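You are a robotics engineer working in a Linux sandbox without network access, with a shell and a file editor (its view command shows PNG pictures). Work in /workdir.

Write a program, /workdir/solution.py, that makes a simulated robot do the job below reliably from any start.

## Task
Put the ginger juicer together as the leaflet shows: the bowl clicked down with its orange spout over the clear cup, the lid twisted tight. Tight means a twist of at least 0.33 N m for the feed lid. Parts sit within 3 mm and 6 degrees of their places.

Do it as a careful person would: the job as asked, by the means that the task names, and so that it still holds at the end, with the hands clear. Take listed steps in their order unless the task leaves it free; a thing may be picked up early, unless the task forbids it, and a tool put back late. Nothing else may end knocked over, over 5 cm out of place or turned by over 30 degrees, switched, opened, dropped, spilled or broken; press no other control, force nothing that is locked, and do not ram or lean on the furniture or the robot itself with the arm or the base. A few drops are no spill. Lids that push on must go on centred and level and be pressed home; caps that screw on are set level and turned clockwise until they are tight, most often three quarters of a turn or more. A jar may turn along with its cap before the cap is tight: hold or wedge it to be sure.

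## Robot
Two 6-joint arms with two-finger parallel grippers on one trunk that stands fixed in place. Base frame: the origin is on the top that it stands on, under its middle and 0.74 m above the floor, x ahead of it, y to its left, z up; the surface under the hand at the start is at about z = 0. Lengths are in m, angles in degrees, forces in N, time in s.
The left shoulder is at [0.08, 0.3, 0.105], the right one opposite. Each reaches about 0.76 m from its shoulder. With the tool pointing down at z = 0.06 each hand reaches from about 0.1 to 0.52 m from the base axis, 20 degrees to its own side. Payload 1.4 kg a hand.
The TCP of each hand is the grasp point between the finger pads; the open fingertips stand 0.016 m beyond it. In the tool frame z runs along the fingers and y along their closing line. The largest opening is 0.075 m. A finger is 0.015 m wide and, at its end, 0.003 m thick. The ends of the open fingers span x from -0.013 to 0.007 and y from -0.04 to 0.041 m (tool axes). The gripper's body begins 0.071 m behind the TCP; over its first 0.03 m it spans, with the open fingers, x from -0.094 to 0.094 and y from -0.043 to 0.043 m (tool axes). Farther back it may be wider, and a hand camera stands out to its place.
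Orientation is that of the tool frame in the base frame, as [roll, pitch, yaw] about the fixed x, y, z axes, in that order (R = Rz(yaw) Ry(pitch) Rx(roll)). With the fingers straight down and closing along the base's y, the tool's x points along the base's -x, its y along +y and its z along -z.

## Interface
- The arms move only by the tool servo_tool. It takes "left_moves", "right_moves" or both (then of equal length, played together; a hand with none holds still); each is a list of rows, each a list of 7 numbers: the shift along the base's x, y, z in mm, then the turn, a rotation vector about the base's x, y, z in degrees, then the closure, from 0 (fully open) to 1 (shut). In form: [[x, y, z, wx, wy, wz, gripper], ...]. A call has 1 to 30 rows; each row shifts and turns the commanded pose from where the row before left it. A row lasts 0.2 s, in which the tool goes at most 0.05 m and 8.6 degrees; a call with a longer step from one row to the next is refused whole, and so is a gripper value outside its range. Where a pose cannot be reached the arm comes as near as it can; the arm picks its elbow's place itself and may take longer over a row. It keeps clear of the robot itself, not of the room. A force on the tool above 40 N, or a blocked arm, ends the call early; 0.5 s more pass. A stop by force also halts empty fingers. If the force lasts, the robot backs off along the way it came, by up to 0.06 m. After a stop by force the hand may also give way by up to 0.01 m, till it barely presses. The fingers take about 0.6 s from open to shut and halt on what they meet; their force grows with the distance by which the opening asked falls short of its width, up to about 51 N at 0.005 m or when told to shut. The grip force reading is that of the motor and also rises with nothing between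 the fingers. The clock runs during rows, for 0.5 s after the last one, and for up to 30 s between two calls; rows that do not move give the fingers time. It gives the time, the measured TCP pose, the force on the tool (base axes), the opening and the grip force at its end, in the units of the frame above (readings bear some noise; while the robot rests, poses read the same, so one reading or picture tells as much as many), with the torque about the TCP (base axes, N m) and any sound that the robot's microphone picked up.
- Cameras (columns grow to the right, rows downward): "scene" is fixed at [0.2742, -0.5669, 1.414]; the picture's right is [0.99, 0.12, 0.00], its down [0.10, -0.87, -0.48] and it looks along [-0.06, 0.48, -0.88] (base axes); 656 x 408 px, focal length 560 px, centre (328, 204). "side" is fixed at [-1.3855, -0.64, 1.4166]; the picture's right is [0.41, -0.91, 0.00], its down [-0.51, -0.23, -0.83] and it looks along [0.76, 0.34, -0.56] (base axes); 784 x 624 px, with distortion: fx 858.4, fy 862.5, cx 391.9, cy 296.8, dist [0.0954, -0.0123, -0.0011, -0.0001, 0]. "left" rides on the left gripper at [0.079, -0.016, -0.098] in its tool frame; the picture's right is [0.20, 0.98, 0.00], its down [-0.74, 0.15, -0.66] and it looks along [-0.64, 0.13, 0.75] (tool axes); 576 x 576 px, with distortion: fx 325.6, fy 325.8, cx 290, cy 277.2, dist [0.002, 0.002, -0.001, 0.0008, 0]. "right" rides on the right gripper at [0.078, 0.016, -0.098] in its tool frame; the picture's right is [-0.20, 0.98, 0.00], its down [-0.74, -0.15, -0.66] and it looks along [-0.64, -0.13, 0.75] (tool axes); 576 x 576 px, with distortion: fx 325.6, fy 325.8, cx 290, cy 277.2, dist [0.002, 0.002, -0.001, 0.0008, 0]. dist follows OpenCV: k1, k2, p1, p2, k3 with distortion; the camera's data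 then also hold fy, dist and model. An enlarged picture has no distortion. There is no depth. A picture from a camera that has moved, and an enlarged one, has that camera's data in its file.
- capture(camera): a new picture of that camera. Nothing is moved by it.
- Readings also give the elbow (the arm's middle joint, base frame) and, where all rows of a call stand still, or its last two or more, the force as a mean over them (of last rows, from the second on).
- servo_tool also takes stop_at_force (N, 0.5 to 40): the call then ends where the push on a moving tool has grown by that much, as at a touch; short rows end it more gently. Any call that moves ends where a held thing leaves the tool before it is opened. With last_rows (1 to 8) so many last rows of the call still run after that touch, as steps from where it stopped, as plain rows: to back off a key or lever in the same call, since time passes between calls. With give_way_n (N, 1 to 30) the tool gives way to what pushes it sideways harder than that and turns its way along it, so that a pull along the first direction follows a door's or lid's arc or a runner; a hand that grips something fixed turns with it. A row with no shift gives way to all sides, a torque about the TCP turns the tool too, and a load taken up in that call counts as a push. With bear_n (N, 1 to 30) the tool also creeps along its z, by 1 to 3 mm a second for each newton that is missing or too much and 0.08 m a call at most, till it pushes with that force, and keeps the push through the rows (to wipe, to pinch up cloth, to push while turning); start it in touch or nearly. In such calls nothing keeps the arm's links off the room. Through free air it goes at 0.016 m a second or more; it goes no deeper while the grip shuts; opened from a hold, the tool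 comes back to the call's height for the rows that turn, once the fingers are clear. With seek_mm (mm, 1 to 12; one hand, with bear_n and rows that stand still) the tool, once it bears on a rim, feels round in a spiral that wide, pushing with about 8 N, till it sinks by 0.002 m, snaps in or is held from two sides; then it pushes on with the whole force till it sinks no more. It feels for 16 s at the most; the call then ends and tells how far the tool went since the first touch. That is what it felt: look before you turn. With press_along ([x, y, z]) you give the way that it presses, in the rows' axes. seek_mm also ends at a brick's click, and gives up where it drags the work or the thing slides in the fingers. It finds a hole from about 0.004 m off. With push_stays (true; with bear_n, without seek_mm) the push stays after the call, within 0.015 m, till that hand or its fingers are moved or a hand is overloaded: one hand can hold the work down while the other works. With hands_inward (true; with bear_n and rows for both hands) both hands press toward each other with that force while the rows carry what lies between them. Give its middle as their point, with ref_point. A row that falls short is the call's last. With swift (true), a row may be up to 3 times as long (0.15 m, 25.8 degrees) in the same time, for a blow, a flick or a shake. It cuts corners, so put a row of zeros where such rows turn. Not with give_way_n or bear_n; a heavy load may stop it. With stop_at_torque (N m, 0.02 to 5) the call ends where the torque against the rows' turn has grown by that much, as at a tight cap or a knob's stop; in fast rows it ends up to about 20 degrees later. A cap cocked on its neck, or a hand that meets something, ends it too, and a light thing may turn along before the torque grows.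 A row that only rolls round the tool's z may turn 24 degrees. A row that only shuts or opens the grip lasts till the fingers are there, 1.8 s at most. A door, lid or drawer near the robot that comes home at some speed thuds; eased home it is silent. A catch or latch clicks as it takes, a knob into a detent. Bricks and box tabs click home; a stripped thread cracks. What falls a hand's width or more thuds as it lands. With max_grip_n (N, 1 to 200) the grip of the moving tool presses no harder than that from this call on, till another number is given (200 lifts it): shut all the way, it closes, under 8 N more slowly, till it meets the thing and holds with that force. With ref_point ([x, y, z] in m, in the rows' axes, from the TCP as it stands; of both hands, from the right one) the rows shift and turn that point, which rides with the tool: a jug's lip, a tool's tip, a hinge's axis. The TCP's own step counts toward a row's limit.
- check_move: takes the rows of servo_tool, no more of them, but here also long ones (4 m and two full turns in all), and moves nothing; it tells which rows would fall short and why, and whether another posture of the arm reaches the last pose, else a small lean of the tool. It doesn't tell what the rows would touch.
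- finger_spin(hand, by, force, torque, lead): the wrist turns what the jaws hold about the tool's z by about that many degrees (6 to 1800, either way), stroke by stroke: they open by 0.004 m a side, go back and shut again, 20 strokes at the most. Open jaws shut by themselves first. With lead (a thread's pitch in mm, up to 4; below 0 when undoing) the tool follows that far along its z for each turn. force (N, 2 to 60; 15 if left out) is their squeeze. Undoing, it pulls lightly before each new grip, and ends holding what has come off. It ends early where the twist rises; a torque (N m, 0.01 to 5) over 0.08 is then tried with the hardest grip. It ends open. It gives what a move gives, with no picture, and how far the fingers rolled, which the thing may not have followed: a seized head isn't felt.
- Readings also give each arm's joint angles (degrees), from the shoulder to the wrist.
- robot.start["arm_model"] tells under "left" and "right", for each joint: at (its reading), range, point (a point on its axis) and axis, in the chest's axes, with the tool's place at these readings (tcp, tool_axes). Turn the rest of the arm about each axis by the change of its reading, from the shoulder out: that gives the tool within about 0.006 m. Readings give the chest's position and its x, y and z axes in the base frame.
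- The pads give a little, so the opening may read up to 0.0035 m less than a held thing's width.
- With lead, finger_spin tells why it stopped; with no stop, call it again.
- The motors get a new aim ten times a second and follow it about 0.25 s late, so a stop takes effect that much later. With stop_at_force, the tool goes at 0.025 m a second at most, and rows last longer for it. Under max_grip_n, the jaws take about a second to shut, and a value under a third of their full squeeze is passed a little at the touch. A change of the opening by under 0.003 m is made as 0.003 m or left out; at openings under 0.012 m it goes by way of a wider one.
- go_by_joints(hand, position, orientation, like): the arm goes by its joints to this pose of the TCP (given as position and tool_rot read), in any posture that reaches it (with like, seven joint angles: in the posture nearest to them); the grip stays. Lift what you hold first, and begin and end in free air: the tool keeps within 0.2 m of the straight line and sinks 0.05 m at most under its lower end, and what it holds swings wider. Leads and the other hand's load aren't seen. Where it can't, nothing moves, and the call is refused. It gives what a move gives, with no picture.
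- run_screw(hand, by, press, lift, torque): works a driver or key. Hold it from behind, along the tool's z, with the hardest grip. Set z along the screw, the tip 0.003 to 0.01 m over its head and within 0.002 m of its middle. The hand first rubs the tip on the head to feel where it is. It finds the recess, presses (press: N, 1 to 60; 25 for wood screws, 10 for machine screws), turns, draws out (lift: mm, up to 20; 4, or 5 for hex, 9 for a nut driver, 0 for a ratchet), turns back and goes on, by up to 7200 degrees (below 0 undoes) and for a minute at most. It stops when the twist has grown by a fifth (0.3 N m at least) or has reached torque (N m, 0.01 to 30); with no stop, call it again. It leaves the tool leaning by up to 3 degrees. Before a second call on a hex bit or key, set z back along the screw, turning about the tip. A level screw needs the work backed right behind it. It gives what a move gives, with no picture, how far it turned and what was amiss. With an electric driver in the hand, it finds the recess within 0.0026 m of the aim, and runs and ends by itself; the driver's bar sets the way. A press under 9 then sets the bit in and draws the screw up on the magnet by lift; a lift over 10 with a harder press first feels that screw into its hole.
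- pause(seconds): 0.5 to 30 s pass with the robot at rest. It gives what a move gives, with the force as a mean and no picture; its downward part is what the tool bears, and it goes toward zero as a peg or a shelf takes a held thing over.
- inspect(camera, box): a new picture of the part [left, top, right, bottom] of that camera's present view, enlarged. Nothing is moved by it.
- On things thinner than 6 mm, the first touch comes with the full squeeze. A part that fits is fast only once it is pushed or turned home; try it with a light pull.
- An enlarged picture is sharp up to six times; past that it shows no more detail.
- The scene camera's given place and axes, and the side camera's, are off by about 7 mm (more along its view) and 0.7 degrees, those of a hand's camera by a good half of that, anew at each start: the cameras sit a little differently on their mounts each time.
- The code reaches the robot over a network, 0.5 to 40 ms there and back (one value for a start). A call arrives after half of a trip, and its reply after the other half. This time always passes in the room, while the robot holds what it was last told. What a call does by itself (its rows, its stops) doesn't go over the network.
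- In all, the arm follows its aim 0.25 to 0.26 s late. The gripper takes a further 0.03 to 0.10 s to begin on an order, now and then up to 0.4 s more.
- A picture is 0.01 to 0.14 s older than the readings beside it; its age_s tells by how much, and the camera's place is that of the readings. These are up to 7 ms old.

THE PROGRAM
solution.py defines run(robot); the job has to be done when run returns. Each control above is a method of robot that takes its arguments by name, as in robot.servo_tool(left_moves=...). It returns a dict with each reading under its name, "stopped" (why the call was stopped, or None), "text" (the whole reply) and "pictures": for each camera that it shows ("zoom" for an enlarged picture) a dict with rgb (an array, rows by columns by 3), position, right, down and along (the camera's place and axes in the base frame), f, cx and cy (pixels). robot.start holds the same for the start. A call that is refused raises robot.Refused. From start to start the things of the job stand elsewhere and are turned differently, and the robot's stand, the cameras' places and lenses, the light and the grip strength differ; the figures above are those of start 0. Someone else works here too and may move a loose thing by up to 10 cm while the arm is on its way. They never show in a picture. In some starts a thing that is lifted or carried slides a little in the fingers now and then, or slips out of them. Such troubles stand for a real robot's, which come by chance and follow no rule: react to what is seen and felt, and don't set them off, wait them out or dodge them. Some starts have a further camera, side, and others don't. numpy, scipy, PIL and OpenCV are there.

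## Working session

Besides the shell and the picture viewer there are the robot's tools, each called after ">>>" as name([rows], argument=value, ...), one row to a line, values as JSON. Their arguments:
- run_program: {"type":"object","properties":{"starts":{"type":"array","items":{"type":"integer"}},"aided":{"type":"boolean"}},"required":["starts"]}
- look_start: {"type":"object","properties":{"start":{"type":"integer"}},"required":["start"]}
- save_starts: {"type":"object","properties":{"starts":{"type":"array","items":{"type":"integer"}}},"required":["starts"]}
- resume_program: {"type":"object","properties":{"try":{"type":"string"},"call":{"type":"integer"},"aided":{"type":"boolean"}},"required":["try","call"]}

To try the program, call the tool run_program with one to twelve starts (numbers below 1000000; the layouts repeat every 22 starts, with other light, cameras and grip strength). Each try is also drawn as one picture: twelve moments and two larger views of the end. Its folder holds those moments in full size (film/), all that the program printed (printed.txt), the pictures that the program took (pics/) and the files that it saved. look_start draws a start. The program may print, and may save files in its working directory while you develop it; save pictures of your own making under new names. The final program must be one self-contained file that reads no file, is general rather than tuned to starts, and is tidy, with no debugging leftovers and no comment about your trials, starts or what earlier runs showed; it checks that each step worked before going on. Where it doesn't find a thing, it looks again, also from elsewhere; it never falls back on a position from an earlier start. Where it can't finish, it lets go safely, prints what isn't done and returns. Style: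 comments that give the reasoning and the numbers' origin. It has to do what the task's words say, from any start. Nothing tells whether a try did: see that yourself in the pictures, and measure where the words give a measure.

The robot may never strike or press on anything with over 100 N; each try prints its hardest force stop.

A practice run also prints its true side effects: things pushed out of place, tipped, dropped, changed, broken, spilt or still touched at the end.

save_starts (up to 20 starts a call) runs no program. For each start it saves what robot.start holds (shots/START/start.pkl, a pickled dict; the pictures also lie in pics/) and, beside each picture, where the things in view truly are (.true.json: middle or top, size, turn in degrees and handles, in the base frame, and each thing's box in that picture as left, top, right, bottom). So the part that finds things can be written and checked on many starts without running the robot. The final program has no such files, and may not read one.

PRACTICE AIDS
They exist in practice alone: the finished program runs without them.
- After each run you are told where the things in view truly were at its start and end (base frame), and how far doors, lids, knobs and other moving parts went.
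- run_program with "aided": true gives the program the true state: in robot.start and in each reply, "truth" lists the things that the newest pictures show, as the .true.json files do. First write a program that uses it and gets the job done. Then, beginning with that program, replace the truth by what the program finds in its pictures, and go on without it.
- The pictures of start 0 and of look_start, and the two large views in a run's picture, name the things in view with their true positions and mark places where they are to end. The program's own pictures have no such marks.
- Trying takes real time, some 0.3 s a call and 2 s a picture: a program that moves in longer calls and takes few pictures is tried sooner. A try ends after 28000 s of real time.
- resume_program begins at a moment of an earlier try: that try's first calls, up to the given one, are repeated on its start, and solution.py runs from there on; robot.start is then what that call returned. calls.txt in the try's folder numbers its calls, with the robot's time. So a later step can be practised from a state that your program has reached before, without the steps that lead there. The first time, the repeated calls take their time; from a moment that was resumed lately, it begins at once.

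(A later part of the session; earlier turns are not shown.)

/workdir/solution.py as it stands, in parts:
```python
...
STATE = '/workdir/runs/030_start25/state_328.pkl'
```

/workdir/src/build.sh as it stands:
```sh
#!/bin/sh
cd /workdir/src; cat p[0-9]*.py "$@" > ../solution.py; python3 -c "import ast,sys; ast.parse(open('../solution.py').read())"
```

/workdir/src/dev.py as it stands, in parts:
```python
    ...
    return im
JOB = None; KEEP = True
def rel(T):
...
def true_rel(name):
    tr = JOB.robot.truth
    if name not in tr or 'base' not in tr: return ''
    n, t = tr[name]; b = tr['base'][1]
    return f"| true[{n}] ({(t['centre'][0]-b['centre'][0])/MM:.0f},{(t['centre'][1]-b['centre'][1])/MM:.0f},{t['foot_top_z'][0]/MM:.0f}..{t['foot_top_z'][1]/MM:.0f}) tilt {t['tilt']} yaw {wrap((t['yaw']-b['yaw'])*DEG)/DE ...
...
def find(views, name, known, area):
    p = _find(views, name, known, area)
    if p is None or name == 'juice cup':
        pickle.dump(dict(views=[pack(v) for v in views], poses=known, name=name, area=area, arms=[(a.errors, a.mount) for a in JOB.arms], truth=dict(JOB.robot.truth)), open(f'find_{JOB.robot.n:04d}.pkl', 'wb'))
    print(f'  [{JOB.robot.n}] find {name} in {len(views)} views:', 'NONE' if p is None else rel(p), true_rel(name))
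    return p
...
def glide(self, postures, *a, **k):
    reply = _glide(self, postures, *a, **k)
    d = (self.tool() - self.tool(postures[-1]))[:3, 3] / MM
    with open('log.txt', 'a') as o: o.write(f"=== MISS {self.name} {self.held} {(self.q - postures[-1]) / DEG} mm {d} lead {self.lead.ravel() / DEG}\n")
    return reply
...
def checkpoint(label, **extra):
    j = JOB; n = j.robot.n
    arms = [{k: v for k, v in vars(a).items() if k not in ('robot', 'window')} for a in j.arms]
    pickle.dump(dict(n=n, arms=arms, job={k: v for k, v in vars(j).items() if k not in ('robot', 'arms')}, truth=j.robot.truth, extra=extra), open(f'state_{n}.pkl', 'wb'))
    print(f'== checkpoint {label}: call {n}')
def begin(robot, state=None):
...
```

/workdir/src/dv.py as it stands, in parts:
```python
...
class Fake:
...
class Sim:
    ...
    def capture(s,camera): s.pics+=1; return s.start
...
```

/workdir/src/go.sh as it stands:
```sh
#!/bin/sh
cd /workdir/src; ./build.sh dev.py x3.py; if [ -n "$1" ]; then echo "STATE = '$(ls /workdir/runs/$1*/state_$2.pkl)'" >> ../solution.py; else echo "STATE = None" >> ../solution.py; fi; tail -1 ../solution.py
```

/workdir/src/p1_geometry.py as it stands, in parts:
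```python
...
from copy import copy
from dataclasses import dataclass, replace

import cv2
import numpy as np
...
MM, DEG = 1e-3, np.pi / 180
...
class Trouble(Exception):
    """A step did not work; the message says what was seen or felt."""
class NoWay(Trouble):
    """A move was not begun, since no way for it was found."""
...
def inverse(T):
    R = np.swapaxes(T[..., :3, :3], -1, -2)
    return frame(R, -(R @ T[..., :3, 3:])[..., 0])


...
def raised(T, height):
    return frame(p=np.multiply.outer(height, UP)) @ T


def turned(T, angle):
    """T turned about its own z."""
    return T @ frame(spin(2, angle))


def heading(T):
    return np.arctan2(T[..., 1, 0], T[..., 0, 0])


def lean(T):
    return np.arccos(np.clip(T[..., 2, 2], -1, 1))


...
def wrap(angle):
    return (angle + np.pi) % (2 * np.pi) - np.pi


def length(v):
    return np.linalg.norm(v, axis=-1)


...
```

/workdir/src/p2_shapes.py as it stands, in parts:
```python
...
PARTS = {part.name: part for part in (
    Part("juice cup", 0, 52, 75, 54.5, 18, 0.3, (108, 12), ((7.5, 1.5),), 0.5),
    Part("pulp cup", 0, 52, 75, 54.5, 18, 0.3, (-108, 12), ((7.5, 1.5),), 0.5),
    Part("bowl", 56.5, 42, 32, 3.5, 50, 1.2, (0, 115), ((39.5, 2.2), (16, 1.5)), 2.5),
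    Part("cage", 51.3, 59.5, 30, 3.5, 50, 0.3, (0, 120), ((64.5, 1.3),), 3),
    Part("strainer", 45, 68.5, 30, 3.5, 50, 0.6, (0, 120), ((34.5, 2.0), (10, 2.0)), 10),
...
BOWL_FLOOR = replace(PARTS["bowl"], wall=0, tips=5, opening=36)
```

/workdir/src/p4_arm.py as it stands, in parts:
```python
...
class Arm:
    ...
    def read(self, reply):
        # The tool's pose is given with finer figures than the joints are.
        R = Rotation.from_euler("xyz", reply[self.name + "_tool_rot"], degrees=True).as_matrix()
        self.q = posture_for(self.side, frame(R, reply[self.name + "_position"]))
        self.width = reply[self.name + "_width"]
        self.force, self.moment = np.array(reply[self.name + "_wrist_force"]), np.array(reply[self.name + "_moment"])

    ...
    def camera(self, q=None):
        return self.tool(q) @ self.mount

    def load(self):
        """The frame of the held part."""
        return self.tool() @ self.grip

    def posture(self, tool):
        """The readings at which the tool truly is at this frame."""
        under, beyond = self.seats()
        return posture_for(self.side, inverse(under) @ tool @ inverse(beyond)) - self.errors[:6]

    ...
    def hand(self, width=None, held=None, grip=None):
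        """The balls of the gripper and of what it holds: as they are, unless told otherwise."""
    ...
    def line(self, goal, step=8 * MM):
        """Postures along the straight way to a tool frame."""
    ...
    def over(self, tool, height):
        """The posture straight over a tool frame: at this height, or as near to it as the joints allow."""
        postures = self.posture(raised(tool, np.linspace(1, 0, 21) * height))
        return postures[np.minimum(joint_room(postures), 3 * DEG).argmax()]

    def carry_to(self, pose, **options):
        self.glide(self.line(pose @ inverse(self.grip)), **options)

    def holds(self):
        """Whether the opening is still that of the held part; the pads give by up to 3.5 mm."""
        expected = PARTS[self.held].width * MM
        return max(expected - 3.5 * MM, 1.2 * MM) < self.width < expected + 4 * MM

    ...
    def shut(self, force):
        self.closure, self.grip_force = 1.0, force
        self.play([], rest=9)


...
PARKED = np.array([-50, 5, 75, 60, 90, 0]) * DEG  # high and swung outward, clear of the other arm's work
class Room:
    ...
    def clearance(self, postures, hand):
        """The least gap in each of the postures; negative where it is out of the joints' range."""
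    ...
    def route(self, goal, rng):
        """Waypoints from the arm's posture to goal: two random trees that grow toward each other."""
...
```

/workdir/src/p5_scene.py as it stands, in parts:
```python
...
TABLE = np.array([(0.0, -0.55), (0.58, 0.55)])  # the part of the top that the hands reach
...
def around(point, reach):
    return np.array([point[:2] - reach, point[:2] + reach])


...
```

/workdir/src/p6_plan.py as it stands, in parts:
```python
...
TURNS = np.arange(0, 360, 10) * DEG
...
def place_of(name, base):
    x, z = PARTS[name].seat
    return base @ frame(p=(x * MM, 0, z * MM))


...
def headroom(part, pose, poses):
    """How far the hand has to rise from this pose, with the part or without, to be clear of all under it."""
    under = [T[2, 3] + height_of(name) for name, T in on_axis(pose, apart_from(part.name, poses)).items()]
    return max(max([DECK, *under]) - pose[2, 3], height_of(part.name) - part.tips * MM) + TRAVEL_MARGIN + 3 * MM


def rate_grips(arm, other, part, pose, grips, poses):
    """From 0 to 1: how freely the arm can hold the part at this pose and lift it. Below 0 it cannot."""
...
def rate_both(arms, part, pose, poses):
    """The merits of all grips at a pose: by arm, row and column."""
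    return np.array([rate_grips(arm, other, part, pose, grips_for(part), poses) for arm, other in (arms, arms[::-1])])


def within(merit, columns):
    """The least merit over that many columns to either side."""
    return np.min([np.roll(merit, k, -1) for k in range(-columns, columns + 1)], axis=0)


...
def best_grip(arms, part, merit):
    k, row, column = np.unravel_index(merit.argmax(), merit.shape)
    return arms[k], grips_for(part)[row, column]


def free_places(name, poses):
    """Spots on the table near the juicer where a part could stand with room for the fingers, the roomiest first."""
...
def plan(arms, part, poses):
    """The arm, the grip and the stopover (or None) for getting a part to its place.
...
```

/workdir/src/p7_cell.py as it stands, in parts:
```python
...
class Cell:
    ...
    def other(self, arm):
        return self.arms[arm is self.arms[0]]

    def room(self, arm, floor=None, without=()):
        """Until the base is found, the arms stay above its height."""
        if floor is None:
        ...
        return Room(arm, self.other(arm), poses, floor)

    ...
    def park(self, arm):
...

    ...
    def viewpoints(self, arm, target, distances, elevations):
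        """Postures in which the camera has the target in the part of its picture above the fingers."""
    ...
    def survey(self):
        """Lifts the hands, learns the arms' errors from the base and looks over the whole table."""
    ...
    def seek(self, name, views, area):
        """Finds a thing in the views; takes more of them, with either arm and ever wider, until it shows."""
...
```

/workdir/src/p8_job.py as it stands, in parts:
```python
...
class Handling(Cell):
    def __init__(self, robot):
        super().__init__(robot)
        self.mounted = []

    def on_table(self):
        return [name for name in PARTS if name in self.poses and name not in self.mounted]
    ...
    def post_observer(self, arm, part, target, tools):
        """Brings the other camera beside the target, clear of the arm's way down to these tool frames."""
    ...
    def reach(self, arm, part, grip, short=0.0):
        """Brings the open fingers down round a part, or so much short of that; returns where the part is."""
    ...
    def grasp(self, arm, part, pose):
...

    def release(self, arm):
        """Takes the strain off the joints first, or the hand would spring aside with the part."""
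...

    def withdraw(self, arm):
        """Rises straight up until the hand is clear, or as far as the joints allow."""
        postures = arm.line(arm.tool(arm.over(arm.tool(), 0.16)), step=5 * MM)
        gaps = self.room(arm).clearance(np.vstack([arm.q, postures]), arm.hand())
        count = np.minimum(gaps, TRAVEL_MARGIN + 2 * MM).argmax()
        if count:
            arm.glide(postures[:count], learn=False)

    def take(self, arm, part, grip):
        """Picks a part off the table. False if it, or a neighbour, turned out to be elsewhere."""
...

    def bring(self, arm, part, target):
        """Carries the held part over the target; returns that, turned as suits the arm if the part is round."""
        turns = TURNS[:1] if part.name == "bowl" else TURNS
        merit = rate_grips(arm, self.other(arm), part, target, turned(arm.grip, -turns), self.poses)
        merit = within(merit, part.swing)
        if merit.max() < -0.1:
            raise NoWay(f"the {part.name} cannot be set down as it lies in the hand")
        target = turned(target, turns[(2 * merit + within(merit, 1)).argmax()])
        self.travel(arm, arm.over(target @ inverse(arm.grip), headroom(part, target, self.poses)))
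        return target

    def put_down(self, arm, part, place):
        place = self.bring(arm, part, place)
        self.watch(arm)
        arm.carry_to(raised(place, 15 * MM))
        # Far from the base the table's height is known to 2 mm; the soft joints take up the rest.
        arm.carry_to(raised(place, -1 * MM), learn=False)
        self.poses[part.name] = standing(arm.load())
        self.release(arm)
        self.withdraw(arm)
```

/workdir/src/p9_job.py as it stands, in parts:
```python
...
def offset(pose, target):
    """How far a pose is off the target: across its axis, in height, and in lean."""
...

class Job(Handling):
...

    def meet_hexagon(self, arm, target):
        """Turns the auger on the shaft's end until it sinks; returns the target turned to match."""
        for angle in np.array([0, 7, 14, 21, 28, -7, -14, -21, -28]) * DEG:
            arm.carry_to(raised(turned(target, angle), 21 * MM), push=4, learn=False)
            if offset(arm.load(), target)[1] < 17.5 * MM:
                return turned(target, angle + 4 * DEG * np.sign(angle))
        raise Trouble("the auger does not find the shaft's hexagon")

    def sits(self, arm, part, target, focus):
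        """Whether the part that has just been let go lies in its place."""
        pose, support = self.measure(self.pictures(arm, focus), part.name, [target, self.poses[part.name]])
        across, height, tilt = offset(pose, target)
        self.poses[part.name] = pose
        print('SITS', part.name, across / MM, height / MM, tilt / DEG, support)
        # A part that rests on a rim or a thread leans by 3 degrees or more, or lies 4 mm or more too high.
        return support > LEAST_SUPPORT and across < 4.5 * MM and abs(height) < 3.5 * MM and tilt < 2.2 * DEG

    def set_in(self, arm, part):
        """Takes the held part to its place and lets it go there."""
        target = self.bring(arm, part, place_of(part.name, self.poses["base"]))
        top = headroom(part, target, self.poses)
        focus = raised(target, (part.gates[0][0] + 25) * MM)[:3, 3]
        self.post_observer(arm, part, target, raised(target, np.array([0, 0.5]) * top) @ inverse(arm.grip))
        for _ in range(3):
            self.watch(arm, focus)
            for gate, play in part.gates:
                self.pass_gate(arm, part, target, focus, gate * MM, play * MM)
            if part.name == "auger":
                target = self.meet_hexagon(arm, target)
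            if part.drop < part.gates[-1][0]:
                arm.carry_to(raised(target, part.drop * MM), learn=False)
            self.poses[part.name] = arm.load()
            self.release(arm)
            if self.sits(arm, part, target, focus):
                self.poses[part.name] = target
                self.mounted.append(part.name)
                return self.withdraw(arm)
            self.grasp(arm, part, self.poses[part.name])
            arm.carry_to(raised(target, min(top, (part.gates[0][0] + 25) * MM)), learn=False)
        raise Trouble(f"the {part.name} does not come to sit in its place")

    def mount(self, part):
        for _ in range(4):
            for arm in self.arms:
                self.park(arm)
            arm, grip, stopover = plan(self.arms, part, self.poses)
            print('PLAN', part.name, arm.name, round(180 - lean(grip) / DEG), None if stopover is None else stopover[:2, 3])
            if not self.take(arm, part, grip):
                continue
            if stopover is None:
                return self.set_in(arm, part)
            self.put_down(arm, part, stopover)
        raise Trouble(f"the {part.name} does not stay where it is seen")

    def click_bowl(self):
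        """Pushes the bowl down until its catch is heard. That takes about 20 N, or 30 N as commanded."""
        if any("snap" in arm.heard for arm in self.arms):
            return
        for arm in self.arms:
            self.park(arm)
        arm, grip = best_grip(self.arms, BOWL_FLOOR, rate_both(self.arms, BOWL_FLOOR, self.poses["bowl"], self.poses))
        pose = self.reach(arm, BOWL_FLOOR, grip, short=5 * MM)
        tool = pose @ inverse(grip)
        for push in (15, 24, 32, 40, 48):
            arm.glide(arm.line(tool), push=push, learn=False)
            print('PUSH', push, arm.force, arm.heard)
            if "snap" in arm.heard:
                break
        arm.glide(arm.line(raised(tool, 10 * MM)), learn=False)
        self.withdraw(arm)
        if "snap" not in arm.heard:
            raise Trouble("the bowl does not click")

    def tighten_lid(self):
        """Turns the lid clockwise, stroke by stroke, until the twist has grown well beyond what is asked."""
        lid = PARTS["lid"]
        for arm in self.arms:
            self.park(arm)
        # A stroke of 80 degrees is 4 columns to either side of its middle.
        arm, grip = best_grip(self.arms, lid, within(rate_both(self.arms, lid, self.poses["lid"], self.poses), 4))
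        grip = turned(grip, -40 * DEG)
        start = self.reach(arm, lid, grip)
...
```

View /workdir/start0/pics/000_scene.png

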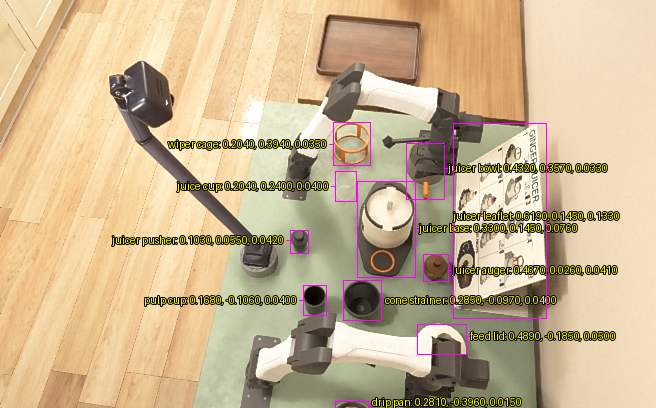

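```bash
cd /workdir/src; python3 - <<'E'
def sub(path, a, b):
    s=open(path).read(); assert s.count(a)==1,(path,a,s.count(a)); open(path,'w').write(s.replace(a,b))
s=open('p9_job.py').read()
a=s.index('    def meet_hexagon'); b=s.index('    def sits')
s=s[:a]+'''    def meet_hexagon(self, arm, target):
        """Sets the auger on the shaft's hexagon; returns the target turned to match.

        The auger rests 21 mm over its place until it is within 12 degrees of the hexagon's turn.
        """
        for angle in np.array([0, 7, 14, 21, 28, -7, -14, -21, -28]) * DEG:
            arm.carry_to(raised(turned(target, angle), 21 * MM), push=4, learn=False)
            if offset(arm.load(), target)[1] < 17.5 * MM:
                break
        else:
            raise Trouble("the auger does not find the shaft's hexagon")
        print('HEX', angle / DEG, offset(arm.load(), target)[1] / MM)
        # To get to the middle of that play: lightly held, so that the fingers slip, on to its end, then back by half.
        way = -1 if angle > 0 else 1
        arm.carry_to(raised(turned(target, angle), 6 * MM), learn=False)
        arm.shut(12)
        arm.carry_to(raised(turned(target, angle + way * 28 * DEG), 4 * MM), learn=False)
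        print('HEX end', arm.moment, arm.width / MM); JOB.robot.capture(camera=self.other(arm).name); print(true_rel('auger')) #DEV
        return turned(target, angle + way * 15 * DEG)

'''+s[b:]
a=s.index('    def mount')
s=s[:a]+'''    def mount(self, part):
        """Takes a part to its place, or one stage nearer; whether it is there."""
        if part.name not in self.mounted:
            arm, grip, stopover = plan(self.arms, part, self.poses)
            print('PLAN', part.name, arm.name, round(180 - lean(grip) / DEG), None if stopover is None else stopover[:2, 3])
            if self.take(arm, part, grip):
                if stopover is None:
                    self.set_in(arm, part)
                else:
                    self.put_down(arm, part, stopover)
        return part.name in self.mounted

    def click_bowl(self):
        """Pushes the bowl down until its catch is heard. That takes about 20 N, or 30 N as commanded."""
        def clicked():
            return any("snap" in arm.heard for arm in self.arms)

        if not clicked():
            arm, grip = best_grip(self.arms, BOWL_FLOOR, rate_both(self.arms, BOWL_FLOOR, self.poses["bowl"], self.poses))
            tool = self.reach(arm, BOWL_FLOOR, grip, short=5 * MM) @ inverse(grip)
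            for push in (15, 24, 32, 40, 48):
                arm.glide(arm.line(tool), push=push, learn=False)
                print('PUSH', push, arm.force, arm.heard)
                if clicked():
                    break
            arm.glide(arm.line(raised(tool, 10 * MM)), learn=False)
        return clicked()

    def tighten_lid(self):
        """Turns the lid clockwise, stroke by stroke, up to its stop; whether that was felt.

        The lid runs free for 60 degrees. Over the next 30 its twist grows to about 0.35 N m, and
        there it stops hard. The joints' friction shows in the reading, so the free run is the zero.
        """
        lid = PARTS["lid"]
        # A stroke of 80 degrees is 4 columns to either side of its middle.
        arm, grip = best_grip(self.arms, lid, within(rate_both(self.arms, lid, self.poses["lid"], self.poses), 4))
        grip = turned(grip, -40 * DEG)
        start = self.reach(arm, lid, grip)
        free, total, stiff = [], 0.0, 0.0
        for _ in range(4):
            self.grasp(arm, lid, start)
            held, angle, twisting = arm.load(), 0.0, 0.0
            while angle < 78 * DEG:
                # At the stop, each degree adds 0.3 N m.
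                step = (8 if total < 40 * DEG else 4 if stiff == 0 and total < 76 * DEG else 1.5) * DEG
                angle, total = angle + step, total + step
                # The hand follows the lid down its thread.
                arm.carry_to(raised(turned(held, -angle), (arm.load() - held)[2, 3]), push=3, learn=False)
                moment = arm.moment[2] + np.cross((arm.tool() - held)[:3, 3], arm.force)[2]
                if total < 42 * DEG:
                    free.append(moment)
                # With the lid tight from the outset there is no free run; friction is under 0.25 N m.
                twisting = moment - min(np.median(free), 0.25)
                stiff = stiff + step if twisting > 0.3 else 0.0
                print(f'TWIST {total / DEG:.0f} read {wrap(heading(held) - heading(arm.load())) / DEG:.0f} z {(arm.load() - held)[2, 3] / MM:.1f} M {moment:.2f} {twisting:.2f}', arm.force)
                # Weak fingers slip at the stop before they reach 0.65 N m.
                if twisting > 0.65 or (stiff > 30 * DEG and twisting > 0.4):
                    self.release(arm)
                    self.poses["lid"] = raised(place_of("lid", self.poses["base"]), -3.5 * MM)
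                    return True
            self.release(arm)
            arm.glide(arm.posture(turned(start, -np.linspace(angle, 0, 20)[1:]) @ inverse(grip)))
        return False

    def clear_hands(self):
        """Gets both hands empty and out of the way, whatever has gone before."""
        for arm in self.arms:
            if arm.held and not arm.holds() and arm.held not in self.mounted:
                self.lost[arm.held] = arm.load()
                self.poses.pop(arm.held)
            if arm.held in self.mounted or arm.held in self.lost:
                self.release(arm)
        for arm in sorted(self.arms, key=lambda arm: arm.held is not None):
            self.withdraw(arm)
            if arm.held:
                part = PARTS[arm.held]
                places = free_places(part.name, self.poses)
                self.put_down(arm, part, max(places, key=lambda place: self.rate_place(arm, part, place).max()))
            self.park(arm)

    def find_lost(self):
        for name in PARTS:
            if name not in self.poses:
                self.seek(name, [], around(self.lost[name][:3, 3], 0.14) if name in self.lost else TABLE)
                self.lost.pop(name, None)
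                for arm in self.arms:
                    self.park(arm)

    def work(self):
        """Goes through the steps; returns the names of those that are not done."""
        steps = []
        for part in PARTS.values():
            steps.append((f"set the {part.name} in its place", partial(self.mount, part)))
            if part.name == "bowl":
                steps.append(("click the bowl down", self.click_bowl))
            if part.name == "lid":
                steps.append(("twist the lid tight", self.tighten_lid))
        self.survey()
        while steps:
            for _ in range(8):
                try:
                    self.clear_hands()
                    self.find_lost()
                    if steps[0][1]():
                        break
                except Trouble as trouble:
                    print(f"TROUBLE Trying to {steps[0][0]}: {trouble}.")
            else:
                break
            steps.pop(0)
        self.clear_hands()
        return [name for name, _ in steps]


def run(robot):
    Job(robot).work()
'''
open('p9_job.py','w').write(s)
sub('p1_geometry.py','from dataclasses import dataclass, replace\n','from dataclasses import dataclass, replace\nfrom functools import partial\n')
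sub('p8_job.py','''        self.mounted = []
''','''        self.mounted = []
        self.lost = {}  # where each part was that has slipped from the fingers
''')
sub('p8_job.py','''    def bring(self, arm, part, target):
        """Carries the held part over the target; returns that, turned as suits the arm if the part is round."""
        turns = TURNS[:1] if part.name == "bowl" else TURNS
        merit = rate_grips(arm, self.other(arm), part, target, turned(arm.grip, -turns), self.poses)
        merit = within(merit, part.swing)
        if merit.max() < -0.1:
            raise NoWay(f"the {part.name} cannot be set down as it lies in the hand")
        target = turned(target, turns[(2 * merit + within(merit, 1)).argmax()])
''','''    def rate_place(self, arm, part, place):
        """How freely the held part can be set down at a place, turned by each of TURNS."""
        return rate_grips(arm, self.other(arm), part, place, turned(arm.grip, -TURNS), self.poses)

    def bring(self, arm, part, target, any_way_round):
        """Carries the held part over the target; returns that, turned as suits the arm where this is free."""
        merit = within(self.rate_place(arm, part, target), part.swing)
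        best = (2 * merit + within(merit, 1)).argmax() if any_way_round else 0
        if merit[best] < -0.1:
            raise NoWay(f"the {part.name} cannot be set down as it lies in the hand")
        target = turned(target, TURNS[best])
''')
sub('p8_job.py','''    def put_down(self, arm, part, place):
        place = self.bring(arm, part, place)
''','''    def put_down(self, arm, part, place, any_way_round=True):
        place = self.bring(arm, part, place, any_way_round)
''')
sub('p9_job.py','self.put_down(arm, part, stopover)','self.put_down(arm, part, stopover, part.name != "bowl")')
sub('p9_job.py','target = self.bring(arm, part, place_of(part.name, self.poses["base"]))','target = self.bring(arm, part, place_of(part.name, self.poses["base"]), part.name != "bowl")')
sub('p9_job.py','''                self.mounted.append(part.name)
                return self.withdraw(arm)
''','''                return self.mounted.append(part.name)
''')
sub('p8_job.py','''        self.release(arm)
        self.withdraw(arm)
''','''        self.release(arm)
        self.withdraw(arm)
''')
sub('p8_job.py','''        postures = arm.line(arm.tool(arm.over(arm.tool(), 0.16)), step=5 * MM)
        gaps = self.room(arm).clearance(np.vstack([arm.q, postures]), arm.hand())
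''','''        postures = arm.line(arm.tool(arm.over(arm.tool(), 0.16)), step=5 * MM)
        gaps = self.room(arm).clearance(np.vstack([arm.q, postures]), arm.hand())
''')
E
cat > x3.py <<'E'
import builtins, traceback
def print(*a, **k):
    with open('dbg.txt', 'a') as o: builtins.print(*a, **k, file=o)
    if str(a[0]).startswith('TROUBLE') or 'STOPPED' in str(a[0:2]): builtins.print(f'[{JOB.robot.n}]', *a)
def wrapcp(name):
    f = getattr(Job, name)
    def g(self, *a):
        if name == 'mount' and a[0].name in self.mounted: return True
        if name in getattr(self, 'did', ()): return True
        r = f(self, *a)
        if name != 'mount' and (r or name == 'survey'): self.did = getattr(self, 'did', ()) + (name,)
        checkpoint(name + ' ' + ' '.join(x.name for x in a) + f' cpu {time.process_time():.0f}'); return r
    setattr(Job, name, g)
for _n in ('survey', 'mount', 'click_bowl', 'tighten_lid'): wrapcp(_n)
def run(robot):
    job, extra = begin(robot, STATE)
    try: builtins.print('NOT DONE:', job.work())
    except Exception as e:
        print(traceback.format_exc()); builtins.print('CRASH', repr(e))
E
sed -i 's/JOB = None; KEEP = True/JOB = None; KEEP = False/' dev.py; sed -i "s/if p is None or name == 'juice cup':/if p is None:/" dev.py; ./go.sh
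```

```text
STATE = None
```

>>> run_program(starts=[44,45,48,61], aided=true)

```text
start 44: the program ran to its end; ended at 1298 s after 663 calls; force stops 0; side effects: none; picture: runs/035_start44/film.png
truly, at the start (base frame, m): pulp cup middle [0.168, -0.106, 0.04], turned -41.0 degrees; juice cup middle [0.204, 0.24, 0.04], turned -98.0 degrees; wiper cage middle [0.204, 0.394, 0.035], turned 160.0 degrees; cone strainer middle [0.285, -0.097, 0.04], turned -77.0 degrees; juicer auger middle [0.467, 0.026, 0.041], turned -99.0 degrees; juicer pusher middle [0.103, 0.055, 0.042], turned 109.0 degrees; juicer bowl middle [0.432, 0.357, 0.033], turned -88.0 degrees; feed lid middle [0.489, -0.185, 0.05], turned 1.0 degrees; cross bar middle [0.44, -0.42, 0.012], turned -87.0 degrees; juicer base middle [0.33, 0.145, 0.076], turned -90.0 degrees; drip pan middle [0.281, -0.396, 0.015], turned -65.0 degrees; juicer leaflet middle [0.619, 0.145, 0.133], turned -90.0 degrees; honey press frame middle [0.33, -0.605, 0.08], turned -90.0 degrees; spindle rest middle [0.462, -0.635, 0.02], turned -90.0 degrees; honey press leaflet middle [0.619, -0.605, 0.133], turned -90.0 degrees
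truly, at the end (base frame, m): pulp cup middle [0.331, 0.253, 0.052], turned 8.0 degrees; juice cup middle [0.331, 0.036, 0.052], turned -79.0 degrees; wiper cage middle [0.332, 0.145, 0.155], turned 54.0 degrees; cone strainer middle [0.331, 0.146, 0.16], turned -44.0 degrees; juicer auger middle [0.329, 0.145, 0.165], turned -150.0 degrees; juicer pusher middle [0.103, 0.055, 0.042], turned 109.0 degrees; juicer bowl middle [0.33, 0.146, 0.148], turned -90.0 degrees; feed lid middle [0.439, -0.193, 0.05], turned 2.0 degrees; honey press frame middle [0.33, -0.605, 0.08], turned -90.0 degrees; spindle rest middle [0.462, -0.635, 0.02], turned -90.0 degrees; comb basket middle [0.3, -0.81, 0.04], turned -90.0 degrees; drip pan middle [0.281, -0.396, 0.015], turned -65.0 degrees; cross bar middle [0.44, -0.42, 0.012], turned -87.0 degrees; walnut tray middle [0.22, 0.8, 0.014], turned -90.0 degrees; pressing plate middle [0.43, -0.805, 0.024], turned -90.0 degrees; honey press leaflet middle [0.619, -0.605, 0.133], turned -90.0 degrees
[454] TROUBLE Trying to set the lid in its place: no place for the left camera to look from.
[482] TROUBLE Trying to set the lid in its place: no place for the left camera to look from.
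[511] TROUBLE Trying to set the lid in its place: the right arm did not get where it was sent.
[540] TROUBLE Trying to set the lid in its place: no place for the left camera to look from.
[568] TROUBLE Trying to set the lid in its place: no place for the left camera to look from.
[596] TROUBLE Trying to set the lid in its place: no place for the left camera to look from.
[624] TROUBLE Trying to set the lid in its place: no place for the left camera to look from.
[652] TROUBLE Trying to set the lid in its place: no place for the left camera to look from.
NOT DONE: ['set the lid in its place', 'twist the lid tight', 'set the pusher in its place']

start 45: the program ran to its end; ended at 1268 s after 645 calls; force stops 0; side effects: none; picture: runs/035_start45/film.png
truly, at the start (base frame, m): pulp cup middle [0.109, -0.119, 0.04], turned -80.0 degrees; juice cup middle [0.183, 0.138, 0.04], turned 43.0 degrees; wiper cage middle [0.248, 0.252, 0.035], turned -176.0 degrees; cone strainer middle [0.207, -0.286, 0.04], turned -125.0 degrees; juicer auger middle [0.461, -0.077, 0.041], turned -171.0 degrees; juicer pusher middle [0.123, -0.023, 0.042], turned -128.0 degrees; juicer bowl middle [0.482, 0.246, 0.033], turned 171.0 degrees; feed lid middle [0.525, -0.374, 0.05], turned 64.0 degrees; juicer base middle [0.33, -0.055, 0.076], turned -90.0 degrees; juicer leaflet middle [0.619, -0.055, 0.133], turned -90.0 degrees; drip pan middle [0.281, -0.596, 0.015], turned -65.0 degrees; cross bar middle [0.44, -0.62, 0.012], turned -87.0 degrees; walnut tray middle [0.22, 0.6, 0.014], turned -90.0 degrees
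truly, at the end (base frame, m): pulp cup middle [0.329, 0.052, 0.052], turned -49.0 degrees; juice cup middle [0.329, -0.162, 0.052], turned 5.0 degrees; wiper cage middle [0.33, -0.056, 0.155], turned 166.0 degrees; cone strainer middle [0.329, -0.055, 0.16], turned -136.0 degrees; juicer auger middle [0.33, -0.055, 0.165], turned 152.0 degrees; juicer pusher middle [0.329, -0.055, 0.258], turned 153.0 degrees; juicer bowl middle [0.33, -0.054, 0.148], turned -90.0 degrees; feed lid middle [0.33, -0.055, 0.221], turned 5.0 degrees; drip pan middle [0.281, -0.596, 0.015], turned -65.0 degrees; walnut tray middle [0.22, 0.6, 0.014], turned -90.0 degrees; cross bar middle [0.44, -0.62, 0.012], turned -87.0 degrees; honey press frame middle [0.33, -0.805, 0.08], turned -90.0 degrees; spindle rest middle [0.462, -0.835, 0.02], turned -90.0 degrees; honey press leaflet middle [0.619, -0.805, 0.133], turned -90.0 degrees
[99] TROUBLE Trying to set the juice cup in its place: the juice cup is not to be made out in the hand.
[326] TROUBLE Trying to set the cage in its place: no place for the right camera to look from.
NOT DONE: []

start 48: the program ran to its end; ended at 246 s after 91 calls; force stops 0; side effects: none; picture: runs/035_start48/film.png
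truly, at the start (base frame, m): pulp cup middle [0.085, 0.084, 0.04], turned 106.0 degrees; juice cup middle [0.182, 0.33, 0.04], turned 80.0 degrees; wiper cage middle [0.2, 0.452, 0.035], turned 97.0 degrees; cone strainer middle [0.171, -0.132, 0.04], turned 104.0 degrees; juicer auger middle [0.463, 0.098, 0.041], turned 83.0 degrees; juicer pusher middle [0.183, 0.23, 0.042], turned 10.0 degrees; juicer bowl middle [0.429, 0.387, 0.033], turned -81.0 degrees; feed lid middle [0.383, -0.116, 0.05], turned 117.0 degrees; juicer base middle [0.33, 0.145, 0.076], turned -90.0 degrees; cross bar middle [0.44, -0.42, 0.012], turned -87.0 degrees; drip pan middle [0.281, -0.396, 0.015], turned -65.0 degrees; juicer leaflet middle [0.619, 0.145, 0.133], turned -90.0 degrees; honey press frame middle [0.33, -0.605, 0.08], turned -90.0 degrees; spindle rest middle [0.462, -0.635, 0.02], turned -90.0 degrees; honey press leaflet middle [0.619, -0.605, 0.133], turned -90.0 degrees
truly, at the end (base frame, m): pulp cup middle [0.085, 0.084, 0.04], turned 106.0 degrees; juice cup middle [0.182, 0.33, 0.04], turned 80.0 degrees; wiper cage middle [0.2, 0.452, 0.035], turned 97.0 degrees; cone strainer middle [0.171, -0.132, 0.04], turned 104.0 degrees; juicer auger middle [0.463, 0.098, 0.041], turned 83.0 degrees; juicer pusher middle [0.183, 0.23, 0.042], turned 10.0 degrees; juicer bowl middle [0.429, 0.387, 0.033], turned -81.0 degrees; feed lid middle [0.383, -0.116, 0.05], turned 117.0 degrees; drip pan middle [0.281, -0.396, 0.015], turned -65.0 degrees; honey press frame middle [0.33, -0.605, 0.08], turned -90.0 degrees; spindle rest middle [0.462, -0.635, 0.02], turned -90.0 degrees; cross bar middle [0.44, -0.42, 0.012], turned -87.0 degrees; comb basket middle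 [0.3, -0.81, 0.04], turned -90.0 degrees; pressing plate middle [0.43, -0.805, 0.024], turned -90.0 degrees; honey press leaflet middle [0.619, -0.605, 0.133], turned -90.0 degrees; juicer base middle [0.33, 0.145, 0.076], turned -90.0 degrees
CRASH NoWay('no place for the left camera to look from')

start 61: the program ran to its end; ended at 144 s after 63 calls; force stops 0; side effects: none; picture: runs/035_start61/film.png
truly, at the start (base frame, m): pulp cup middle [0.094, 0.102, 0.04], turned 38.0 degrees; juice cup middle [0.158, 0.332, 0.04], turned 106.0 degrees; wiper cage middle [0.168, 0.458, 0.035], turned -33.0 degrees; cone strainer middle [0.132, -0.072, 0.04], turned 134.0 degrees; juicer auger middle [0.461, 0.021, 0.041], turned -94.0 degrees; juicer pusher middle [0.448, 0.133, 0.042], turned 91.0 degrees; juicer bowl middle [0.431, 0.457, 0.033], turned -174.0 degrees; feed lid middle [0.488, -0.159, 0.05], turned 154.0 degrees; juicer base middle [0.33, 0.145, 0.076], turned -90.0 degrees; cross bar middle [0.44, -0.42, 0.012], turned -87.0 degrees; drip pan middle [0.281, -0.396, 0.015], turned -65.0 degrees; juicer leaflet middle [0.612, 0.161, 0.133], turned -90.0 degrees; honey press frame middle [0.33, -0.605, 0.08], turned -90.0 degrees; spindle rest middle [0.462, -0.635, 0.02], turned -90.0 degrees; honey press leaflet middle [0.619, -0.605, 0.133], turned -90.0 degrees
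truly, at the end (base frame, m): pulp cup middle [0.094, 0.102, 0.04], turned 38.0 degrees; juice cup middle [0.158, 0.332, 0.04], turned 106.0 degrees; wiper cage middle [0.168, 0.458, 0.035], turned -33.0 degrees; cone strainer middle [0.132, -0.072, 0.04], turned 134.0 degrees; juicer auger middle [0.461, 0.021, 0.041], turned -94.0 degrees; juicer pusher middle [0.448, 0.133, 0.042], turned 91.0 degrees; juicer bowl middle [0.431, 0.457, 0.033], turned -174.0 degrees; feed lid middle [0.488, -0.159, 0.05], turned 154.0 degrees; walnut tray middle [0.22, 0.8, 0.014], turned -90.0 degrees; juicer base middle [0.33, 0.145, 0.076], turned -90.0 degrees
CRASH NoWay('no place for the right camera to look from')
```

```bash
cd /workdir/runs; for s in 48 61; do cut -c1-170 035_start$s/dbg.txt | grep -v '^    ' | tail -22; grep -E "^---|^===" 035_start$s/log.txt | tail -6 | cut -c1-200; done
```

```text
  [72] find leaflet in 20 views: (198.8,0.5,1.5) lean(0.0,-0.0) yaw 90.0 
  [72] find lid in 20 views: (52.0,-261.9,0.0) lean(-0.0,0.0) yaw 88.5 | true[72] (53,-261,0..100) tilt 0 yaw -153
  [72] find cage in 20 views: (-131.5,308.2,0.0) lean(-0.0,-0.0) yaw 88.5 | true[72] (-130,307,0..70) tilt 0 yaw -173
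  [72] find strainer in 20 views: (-160.8,-278.5,-0.0) lean(0.0,0.0) yaw 88.5 | true[72] (-159,-277,0..80) tilt 0 yaw -166
  [72] find pulp cup in 20 views: (-246.4,-61.1,-0.2) lean(0.0,-0.0) yaw 88.5 | true[72] (-245,-61,0..80) tilt 0 yaw -164
  [72] find bowl in 20 views: (99.5,242.3,0.0) lean(0.0,-0.0) yaw 6.9 | true[72] (99,242,0..66) tilt 0 yaw 9
  [72] find pusher in 20 views: (-147.2,85.9,-0.1) lean(-0.0,-0.0) yaw 88.5 | true[72] (-147,85,0..83) tilt 0 yaw 100
  [72] find auger in 20 views: (134.4,-46.6,-0.1) lean(-0.0,0.0) yaw 88.5 | true[72] (133,-47,0..82) tilt 0 yaw 173
  [72] find juice cup in 20 views: NONE | true[72] (-148,185,0..80) tilt 0 yaw 170
  [85] find juice cup in 23 views: NONE | true[85] (-148,185,0..80) tilt 0 yaw 170
Traceback (most recent call last):
  File "solution.py", line 1858, in run
  File "solution.py", line 1726, in work
  File "solution.py", line 1851, in g
  File "solution.py", line 1354, in survey
  File "solution.py", line 1371, in seek
  File "solution.py", line 1296, in look_over
  File "solution.py", line 1282, in go_to_best
<run_path>.NoWay: no place for the left camera to look from

=== play left from [  71.69   41.27   34.83   63.58   54.97 -103.49] via 1: [  65.8   24.3   78.1   20.9   70.9 -108.4]
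--- 89 servo_tool left_moves=5 max_grip_n=200 by call<play<play<travel
=== play left from [  65.85   24.28   78.08   20.93   70.91 -108.44] via 2: [  65.8   25.5   77.9   23.9   70.3 -108. ] [  65.3   22.8   80.9   18.1   72.3 -109.2]
--- 90 servo_tool left_moves=7 max_grip_n=200 by call<play<play<glide
=== MISS left None [ 0.06  1.04 -0.63  0.74  0.13 -0.03] mm [ 0.65 -1.73 -7.87] lead [-0.33 -0.7  -0.8  -0.85 -0.62 -0.52  0.33  0.7   0.8   0.85  0.62  0.52]
--- 91 capture camera=left by call<picture<look_over<seek
Traceback (most recent call last):
  File "solution.py", line 1858, in run
  File "solution.py", line 1726, in work
  File "solution.py", line 1851, in g
  File "solution.py", line 1346, in survey
  File "solution.py", line 1296, in look_over
  File "solution.py", line 1282, in go_to_best
<run_path>.NoWay: no place for the right camera to look from

=== play right from [ 26.38   1.64  85.98  67.74  49.43 -20.31] via 1: [ 20.1 -17.4  96.   70.9  49.4  94. ]
--- 61 servo_tool right_moves=20 max_grip_n=200 by call<play<play<travel
=== play right from [ 20.05 -17.42  96.03  70.89  49.4   94.  ] via 2: [ 20.4 -17.5  96.   70.9  49.2  92.6] [ 19.6 -18.5  97.   71.8  48.8  96.5]
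--- 62 servo_tool right_moves=6 max_grip_n=200 by call<play<play<glide
=== MISS right None [ 0.47 -0.18  0.17 -0.36  0.49  0.53] mm [-0.45  1.24 -0.38] lead [-0.33 -0.7  -0.8  -0.85 -0.62 -0.52  0.33  0.7   0.8   0.85  0.62  0.52]
--- 63 capture camera=right by call<picture<look_over<survey
```

```bash
cd /workdir/runs; for s in 44 45; do cut -c1-170 035_start$s/dbg.txt | grep -E "^(PLAN|GATE|SITS|HEX|PUSH|TROUBLE|==|\|)" | cut -c1-90 | awk '{printf "%s ; ", $0} END {print ""}' | sed -E 's/([0-9]\.[0-9]{2})[0-9]+/\1/g' | cut -c1-3000; done; grep -B4 "TROUBLE Trying to set the juice" 035_start45/dbg.txt | cut -c1-200; grep TWIST 035_start45/dbg.txt | awk '{printf "%s/%s ", $2, $9}'
```

```text
== checkpoint survey  cpu 95: call 71 ; PLAN juice cup right 45 None ; GATE juice cup 0 1.2 ; SITS juice cup 1.39 -0.09 0.51 0.66 ; == checkpoint mount juice cup cpu 100: call 120 ; PLAN pulp cup left 35 None ; GATE pulp cup 0 1.0 ; SITS pulp cup 2.37 0.21 0.68 0.55 ; == checkpoint mount pulp cup cpu 104: call 172 ; PLAN bowl left 25 None ; GATE bowl 0 -0.7 ; GATE bowl 1 0.6 ; SITS bowl 0.31 1.13 0.14 0.39 ; == checkpoint mount bowl cpu 110: call 236 ; PUSH 15 [ 0.7 -1.1 20. ]  ; PUSH 24 [-0.4  0.8 24. ] heard: snap ; == checkpoint click_bowl  cpu 110: call 251 ; PLAN cage left 40 None ; GATE cage 1 2.3 ; SITS cage 1.78 0.00 0.09 0.53 ; == checkpoint mount cage cpu 115: call 304 ; PLAN strainer left 40 None ; GATE strainer 0 0.4 ; GATE strainer 0 0.4 ; SITS strainer 0.27 -0.05 0.14 0.42 ; == checkpoint mount strainer cpu 121: call 362 ; PLAN auger left 50 None ; GATE auger 1 0.8 ; HEX 0.0 12.80 ; HEX end [-0.16  0.   -0.13] 17.0 ; | true[425] (0,0,127..209) tilt 0 yaw -47 ; SITS auger 2.51 0.01 0.66 0.75 ; == checkpoint mount auger cpu 127: call 431 ; PLAN lid right 55 None ; TROUBLE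 Trying to set the lid in its place: no place for the left camera to look from. ; PLAN lid right 55 None ; TROUBLE Trying to set the lid in its place: no place for the left camera to look from. ; PLAN lid right 55 None ; TROUBLE Trying to set the lid in its place: the right arm did not get where it was sent. ; PLAN lid right 55 None ; TROUBLE Trying to set the lid in its place: no place for the left camera to look from. ; PLAN lid right 55 None ; TROUBLE Trying to set the lid in its place: no place for the left camera to look from. ; PLAN lid right 55 None ; TROUBLE Trying to set the lid in its place: no place for the left camera to look from. ; PLAN lid right 55 None ; TROUBLE Trying to set the lid in its place: no place for the left camera to look from. ; PLAN lid right 55 None ; TROUBLE Trying to set the lid in its place: no place for the left camera to look from. ; 
== checkpoint survey  cpu 98: call 71 ; PLAN juice cup right 40 None ; TROUBLE Trying to set the juice cup in its place: the juice cup is not to be made out in t ; PLAN juice cup right 40 None ; GATE juice cup 0 1.3 ; SITS juice cup 1.67 0.20 0.37 0.59 ; == checkpoint mount juice cup cpu 106: call 160 ; PLAN pulp cup left 45 None ; GATE pulp cup 0 0.3 ; SITS pulp cup 1.42 1.09 0.83 0.53 ; == checkpoint mount pulp cup cpu 110: call 211 ; PLAN bowl left 30 [0.44 0.29] ; == checkpoint mount bowl cpu 112: call 240 ; PLAN bowl left 30 None ; GATE bowl 0 -2.8 ; GATE bowl 0 -1.1 ; SITS bowl 0.50 0.98 0.31 0.40 ; == checkpoint mount bowl cpu 116: call 289 ; PUSH 15 [ 1.8  3.8 17.6]  ; PUSH 24 [-3.4 -1.7 20.2] heard: snap ; == checkpoint click_bowl  cpu 116: call 304 ; PLAN cage left 40 None ; TROUBLE Trying to set the cage in its place: no place for the right camera to look from. ; PLAN cage left 40 None ; GATE cage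 1 -0.5 ; SITS cage 1.09 0.00 0.09 0.56 ; == checkpoint mount cage cpu 122: call 387 ; PLAN strainer left 50 None ; GATE strainer 0 0.2 ; GATE strainer 0 0.3 ; SITS strainer 1.02 -0.45 0.27 0.45 ; == checkpoint mount strainer cpu 131: call 446 ; PLAN auger right 45 None ; GATE auger 0 1.2 ; HEX 0.0 11.67 ; HEX end [-0.03 -0.1  -0.32] 17.2 ; | true[496] (0,0,132..214) tilt 0 yaw -105 ; SITS auger 0.87 0.10 0.45 0.50 ; == checkpoint mount auger cpu 136: call 502 ; PLAN lid right 50 None ; GATE lid 0 0.7 ; SITS lid 0.92 0.63 0.12 0.54 ; == checkpoint mount lid cpu 140: call 551 ; == checkpoint tighten_lid  cpu 141: call 596 ; PLAN pusher right 55 None ; GATE pusher 0 1.4 ; SITS pusher 1.04 -0.02 0.24 0.79 ; == checkpoint mount pusher cpu 144: call 640 ; 
  [90] watch juice cup (-150.5,196.5,118.9) lean(1.4,-2.4) yaw 89.3 sup 0.25/0.7 moved 3.1mm 2.5d  | true[90] (-147,193,117..197) tilt 0 yaw 133
  [90] watch juice cup (-155.5,214.2,108.2) lean(4.2,-6.7) yaw 89.7 sup 0.26/0.7 moved 2.5mm 3.0d  | true[90] (-147,193,117..197) tilt 0 yaw 133
  [99] watch juice cup (-0.1,-108.6,117.9) lean(-1.9,-2.9) yaw 49.9 sup 0.18/1.4 moved 2.0mm 3.7d base:0.66/1.1 | true[99] (-7,-120,128..214) tilt 6 yaw 97
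  [99] watch juice cup (4.5,-99.8,107.9) lean(-2.2,-6.7) yaw 50.4 sup 0.20/1.5 moved 1.8mm 1.8d base:0.66/1.1 | true[99] (-7,-120,128..214) tilt 6 yaw 97
TROUBLE Trying to set the juice cup in its place: the juice cup is not to be made out in the hand.
8/0.00 16/0.01 24/-0.00 32/-0.02 40/-0.05 44/-0.04 48/-0.03 52/-0.04 56/-0.02 60/-0.01 64/0.06 68/0.10 72/0.13 76/0.22 78/0.26 79/0.27 80/0.26 82/0.30 84/0.28 85/0.29 86/0.33 88/0.31 89/0.32 91/0.36 92/0.53 94/1.21 
```

```bash
cd /workdir/src; cat >> dv.py <<'E'
def restore(path):
    D=pickle.load(open(path,'rb')); job=Job(Fake(pickle.load(open('/workdir/shots/0/start.pkl','rb')))); vars(job).update(D['job'])
    for a,d in zip(job.arms,D['arms']): vars(a).update(d)
    def travel(arm,goal):
        job.room(arm).route(goal,job.rng); arm.q=goal.copy()
    job.travel=travel
    for a in job.arms: a.open_to=lambda w:None
    return job
E
cat > t17.py <<'E'
from dv import *
job=restore('../runs/035_start44/state_431.pkl')
for a in job.arms: a.q=PARKED.copy(); a.width=.075
part=PARTS['lid']; arm,grip,_=plan(job.arms,part,job.poses); arm.held,arm.grip,arm.width='lid',grip,.0475
arm.q=arm.over(job.poses['lid']@inverse(grip),.118)
target=job.bring(arm,part,place_of('lid',job.poses['base']),True); print(arm.q/DEG, arm.camera()[:3,3])
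def gtb(obs,postures,merit,room):
    order=np.argsort(length(postures - obs.q) / (360 * DEG) - merit); c=room.clearance(postures[order],obs.hand())
    print(len(postures),(c>.025).sum(),np.flatnonzero(c>.025)[:20],c.max(), merit[order][[0,-1]])
    for k in order[c>.025][:60:15]:
        try: job.room(obs).route(postures[k],job.rng); print('ok',postures[k]/DEG)
        except NoWay: print('noway',postures[k]/DEG)
job.go_to_best=gtb
top=headroom(part,target,job.poses)
job.post_observer(arm,part,target,raised(target,np.array([0,.5])*top)@inverse(arm.grip))
obs=job.other(arm); mouth=raised(target,.007)[:3,3]
P=job.viewpoints(obs,mouth,(.22,.28,.35),(15,25,35,50,65)); c=job.room(obs).clearance(P,obs.hand()); print(len(P),(c>.025).sum())
E
./build.sh; python3 t17.py; grep -A32 "^--- 510 " ../runs/035_start44/log.txt | grep -E "^---|^===|right_(pos|joint|mean)|stopped" | cut -c1-220; grep -B1 -A1 "^--- 511 " ../runs/035_start44/log.txt | cut -c1-200;  grep -A24 "^--- 511 " ../runs/035_start44/log.txt | grep -E "^===|right_(pos|joint|mean)|stopped" | cut -c1-220; grep -B1 "^--- 510 " ../runs/035_start44/log.txt | cut -c1-250
```

```text
[57.927 24.391 45.857 53.587 87.712  2.216] [0.257 0.039 0.304]
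142 0 [] -0.008249811080350892 [ 0.839 -1.124]
142 0
--- 510 servo_tool right_moves=29 max_grip_n=50 by call<play<play<travel
right_position: [0.373, 0.1112, 0.2986]
right_joint angles: [53.6, 26.9, 0.0, 43.9, 56.1, 93.1, 2.0]
=== play right from [56.04 24.63 45.19 54.24 89.46  3.45] via 2: [53.9 25.6 44.6 54.3 92.5  2.5] [58.4 23.1 46.5 51.7 87.4  2.9]
--- 511 servo_tool right_moves=7 max_grip_n=50 by call<play<play<glide
right_position: [0.3675, 0.1158, 0.3025]
right_mean force: [12.15, 3.65, 5.53]
=== play right from [56.04 24.63 45.19 54.24 89.46  3.45] via 2: [53.9 25.6 44.6 54.3 92.5  2.5] [58.4 23.1 46.5 51.7 87.4  2.9]
--- 511 servo_tool right_moves=7 max_grip_n=50 by call<play<play<glide
time: 957.1
right_position: [0.3675, 0.1158, 0.3025]
right_mean force: [12.15, 3.65, 5.53]
right_joint angles: [55.1, 25.7, 0.0, 45.9, 54.0, 94.7, -0.8]
=== MISS right lid [-2.96  1.16  0.11  0.46  6.67 -3.2 ] mm [ 40.98 -25.42 -10.68] lead [-0.32 -0.96 -1.07 -0.83 -0.61 -0.52  0.37  0.08  0.97  1.06  0.66  0.52]
=== play right from [58.4  23.11 46.53 51.67 87.36  2.88] via 5: [55.1 26.2 42.1 55.7 94.8 -0.9] [55.1 27.3 39.3 57.4 94.8 -0.9] [55.1 28.5 36.3 59.2 94.7 -0.9] [55.  29.9 32.7 61.4 94.7 -0.9]
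=== play right from [ 21.8  -10.83 110.16  25.23 106.82  15.  ] via 2: [ 24.3  27.7  34.9  65.7 113.   20.7] [56.  24.6 45.2 54.2 89.5  3.5]
--- 510 servo_tool right_moves=29 max_grip_n=50 by call<play<play<travel
```

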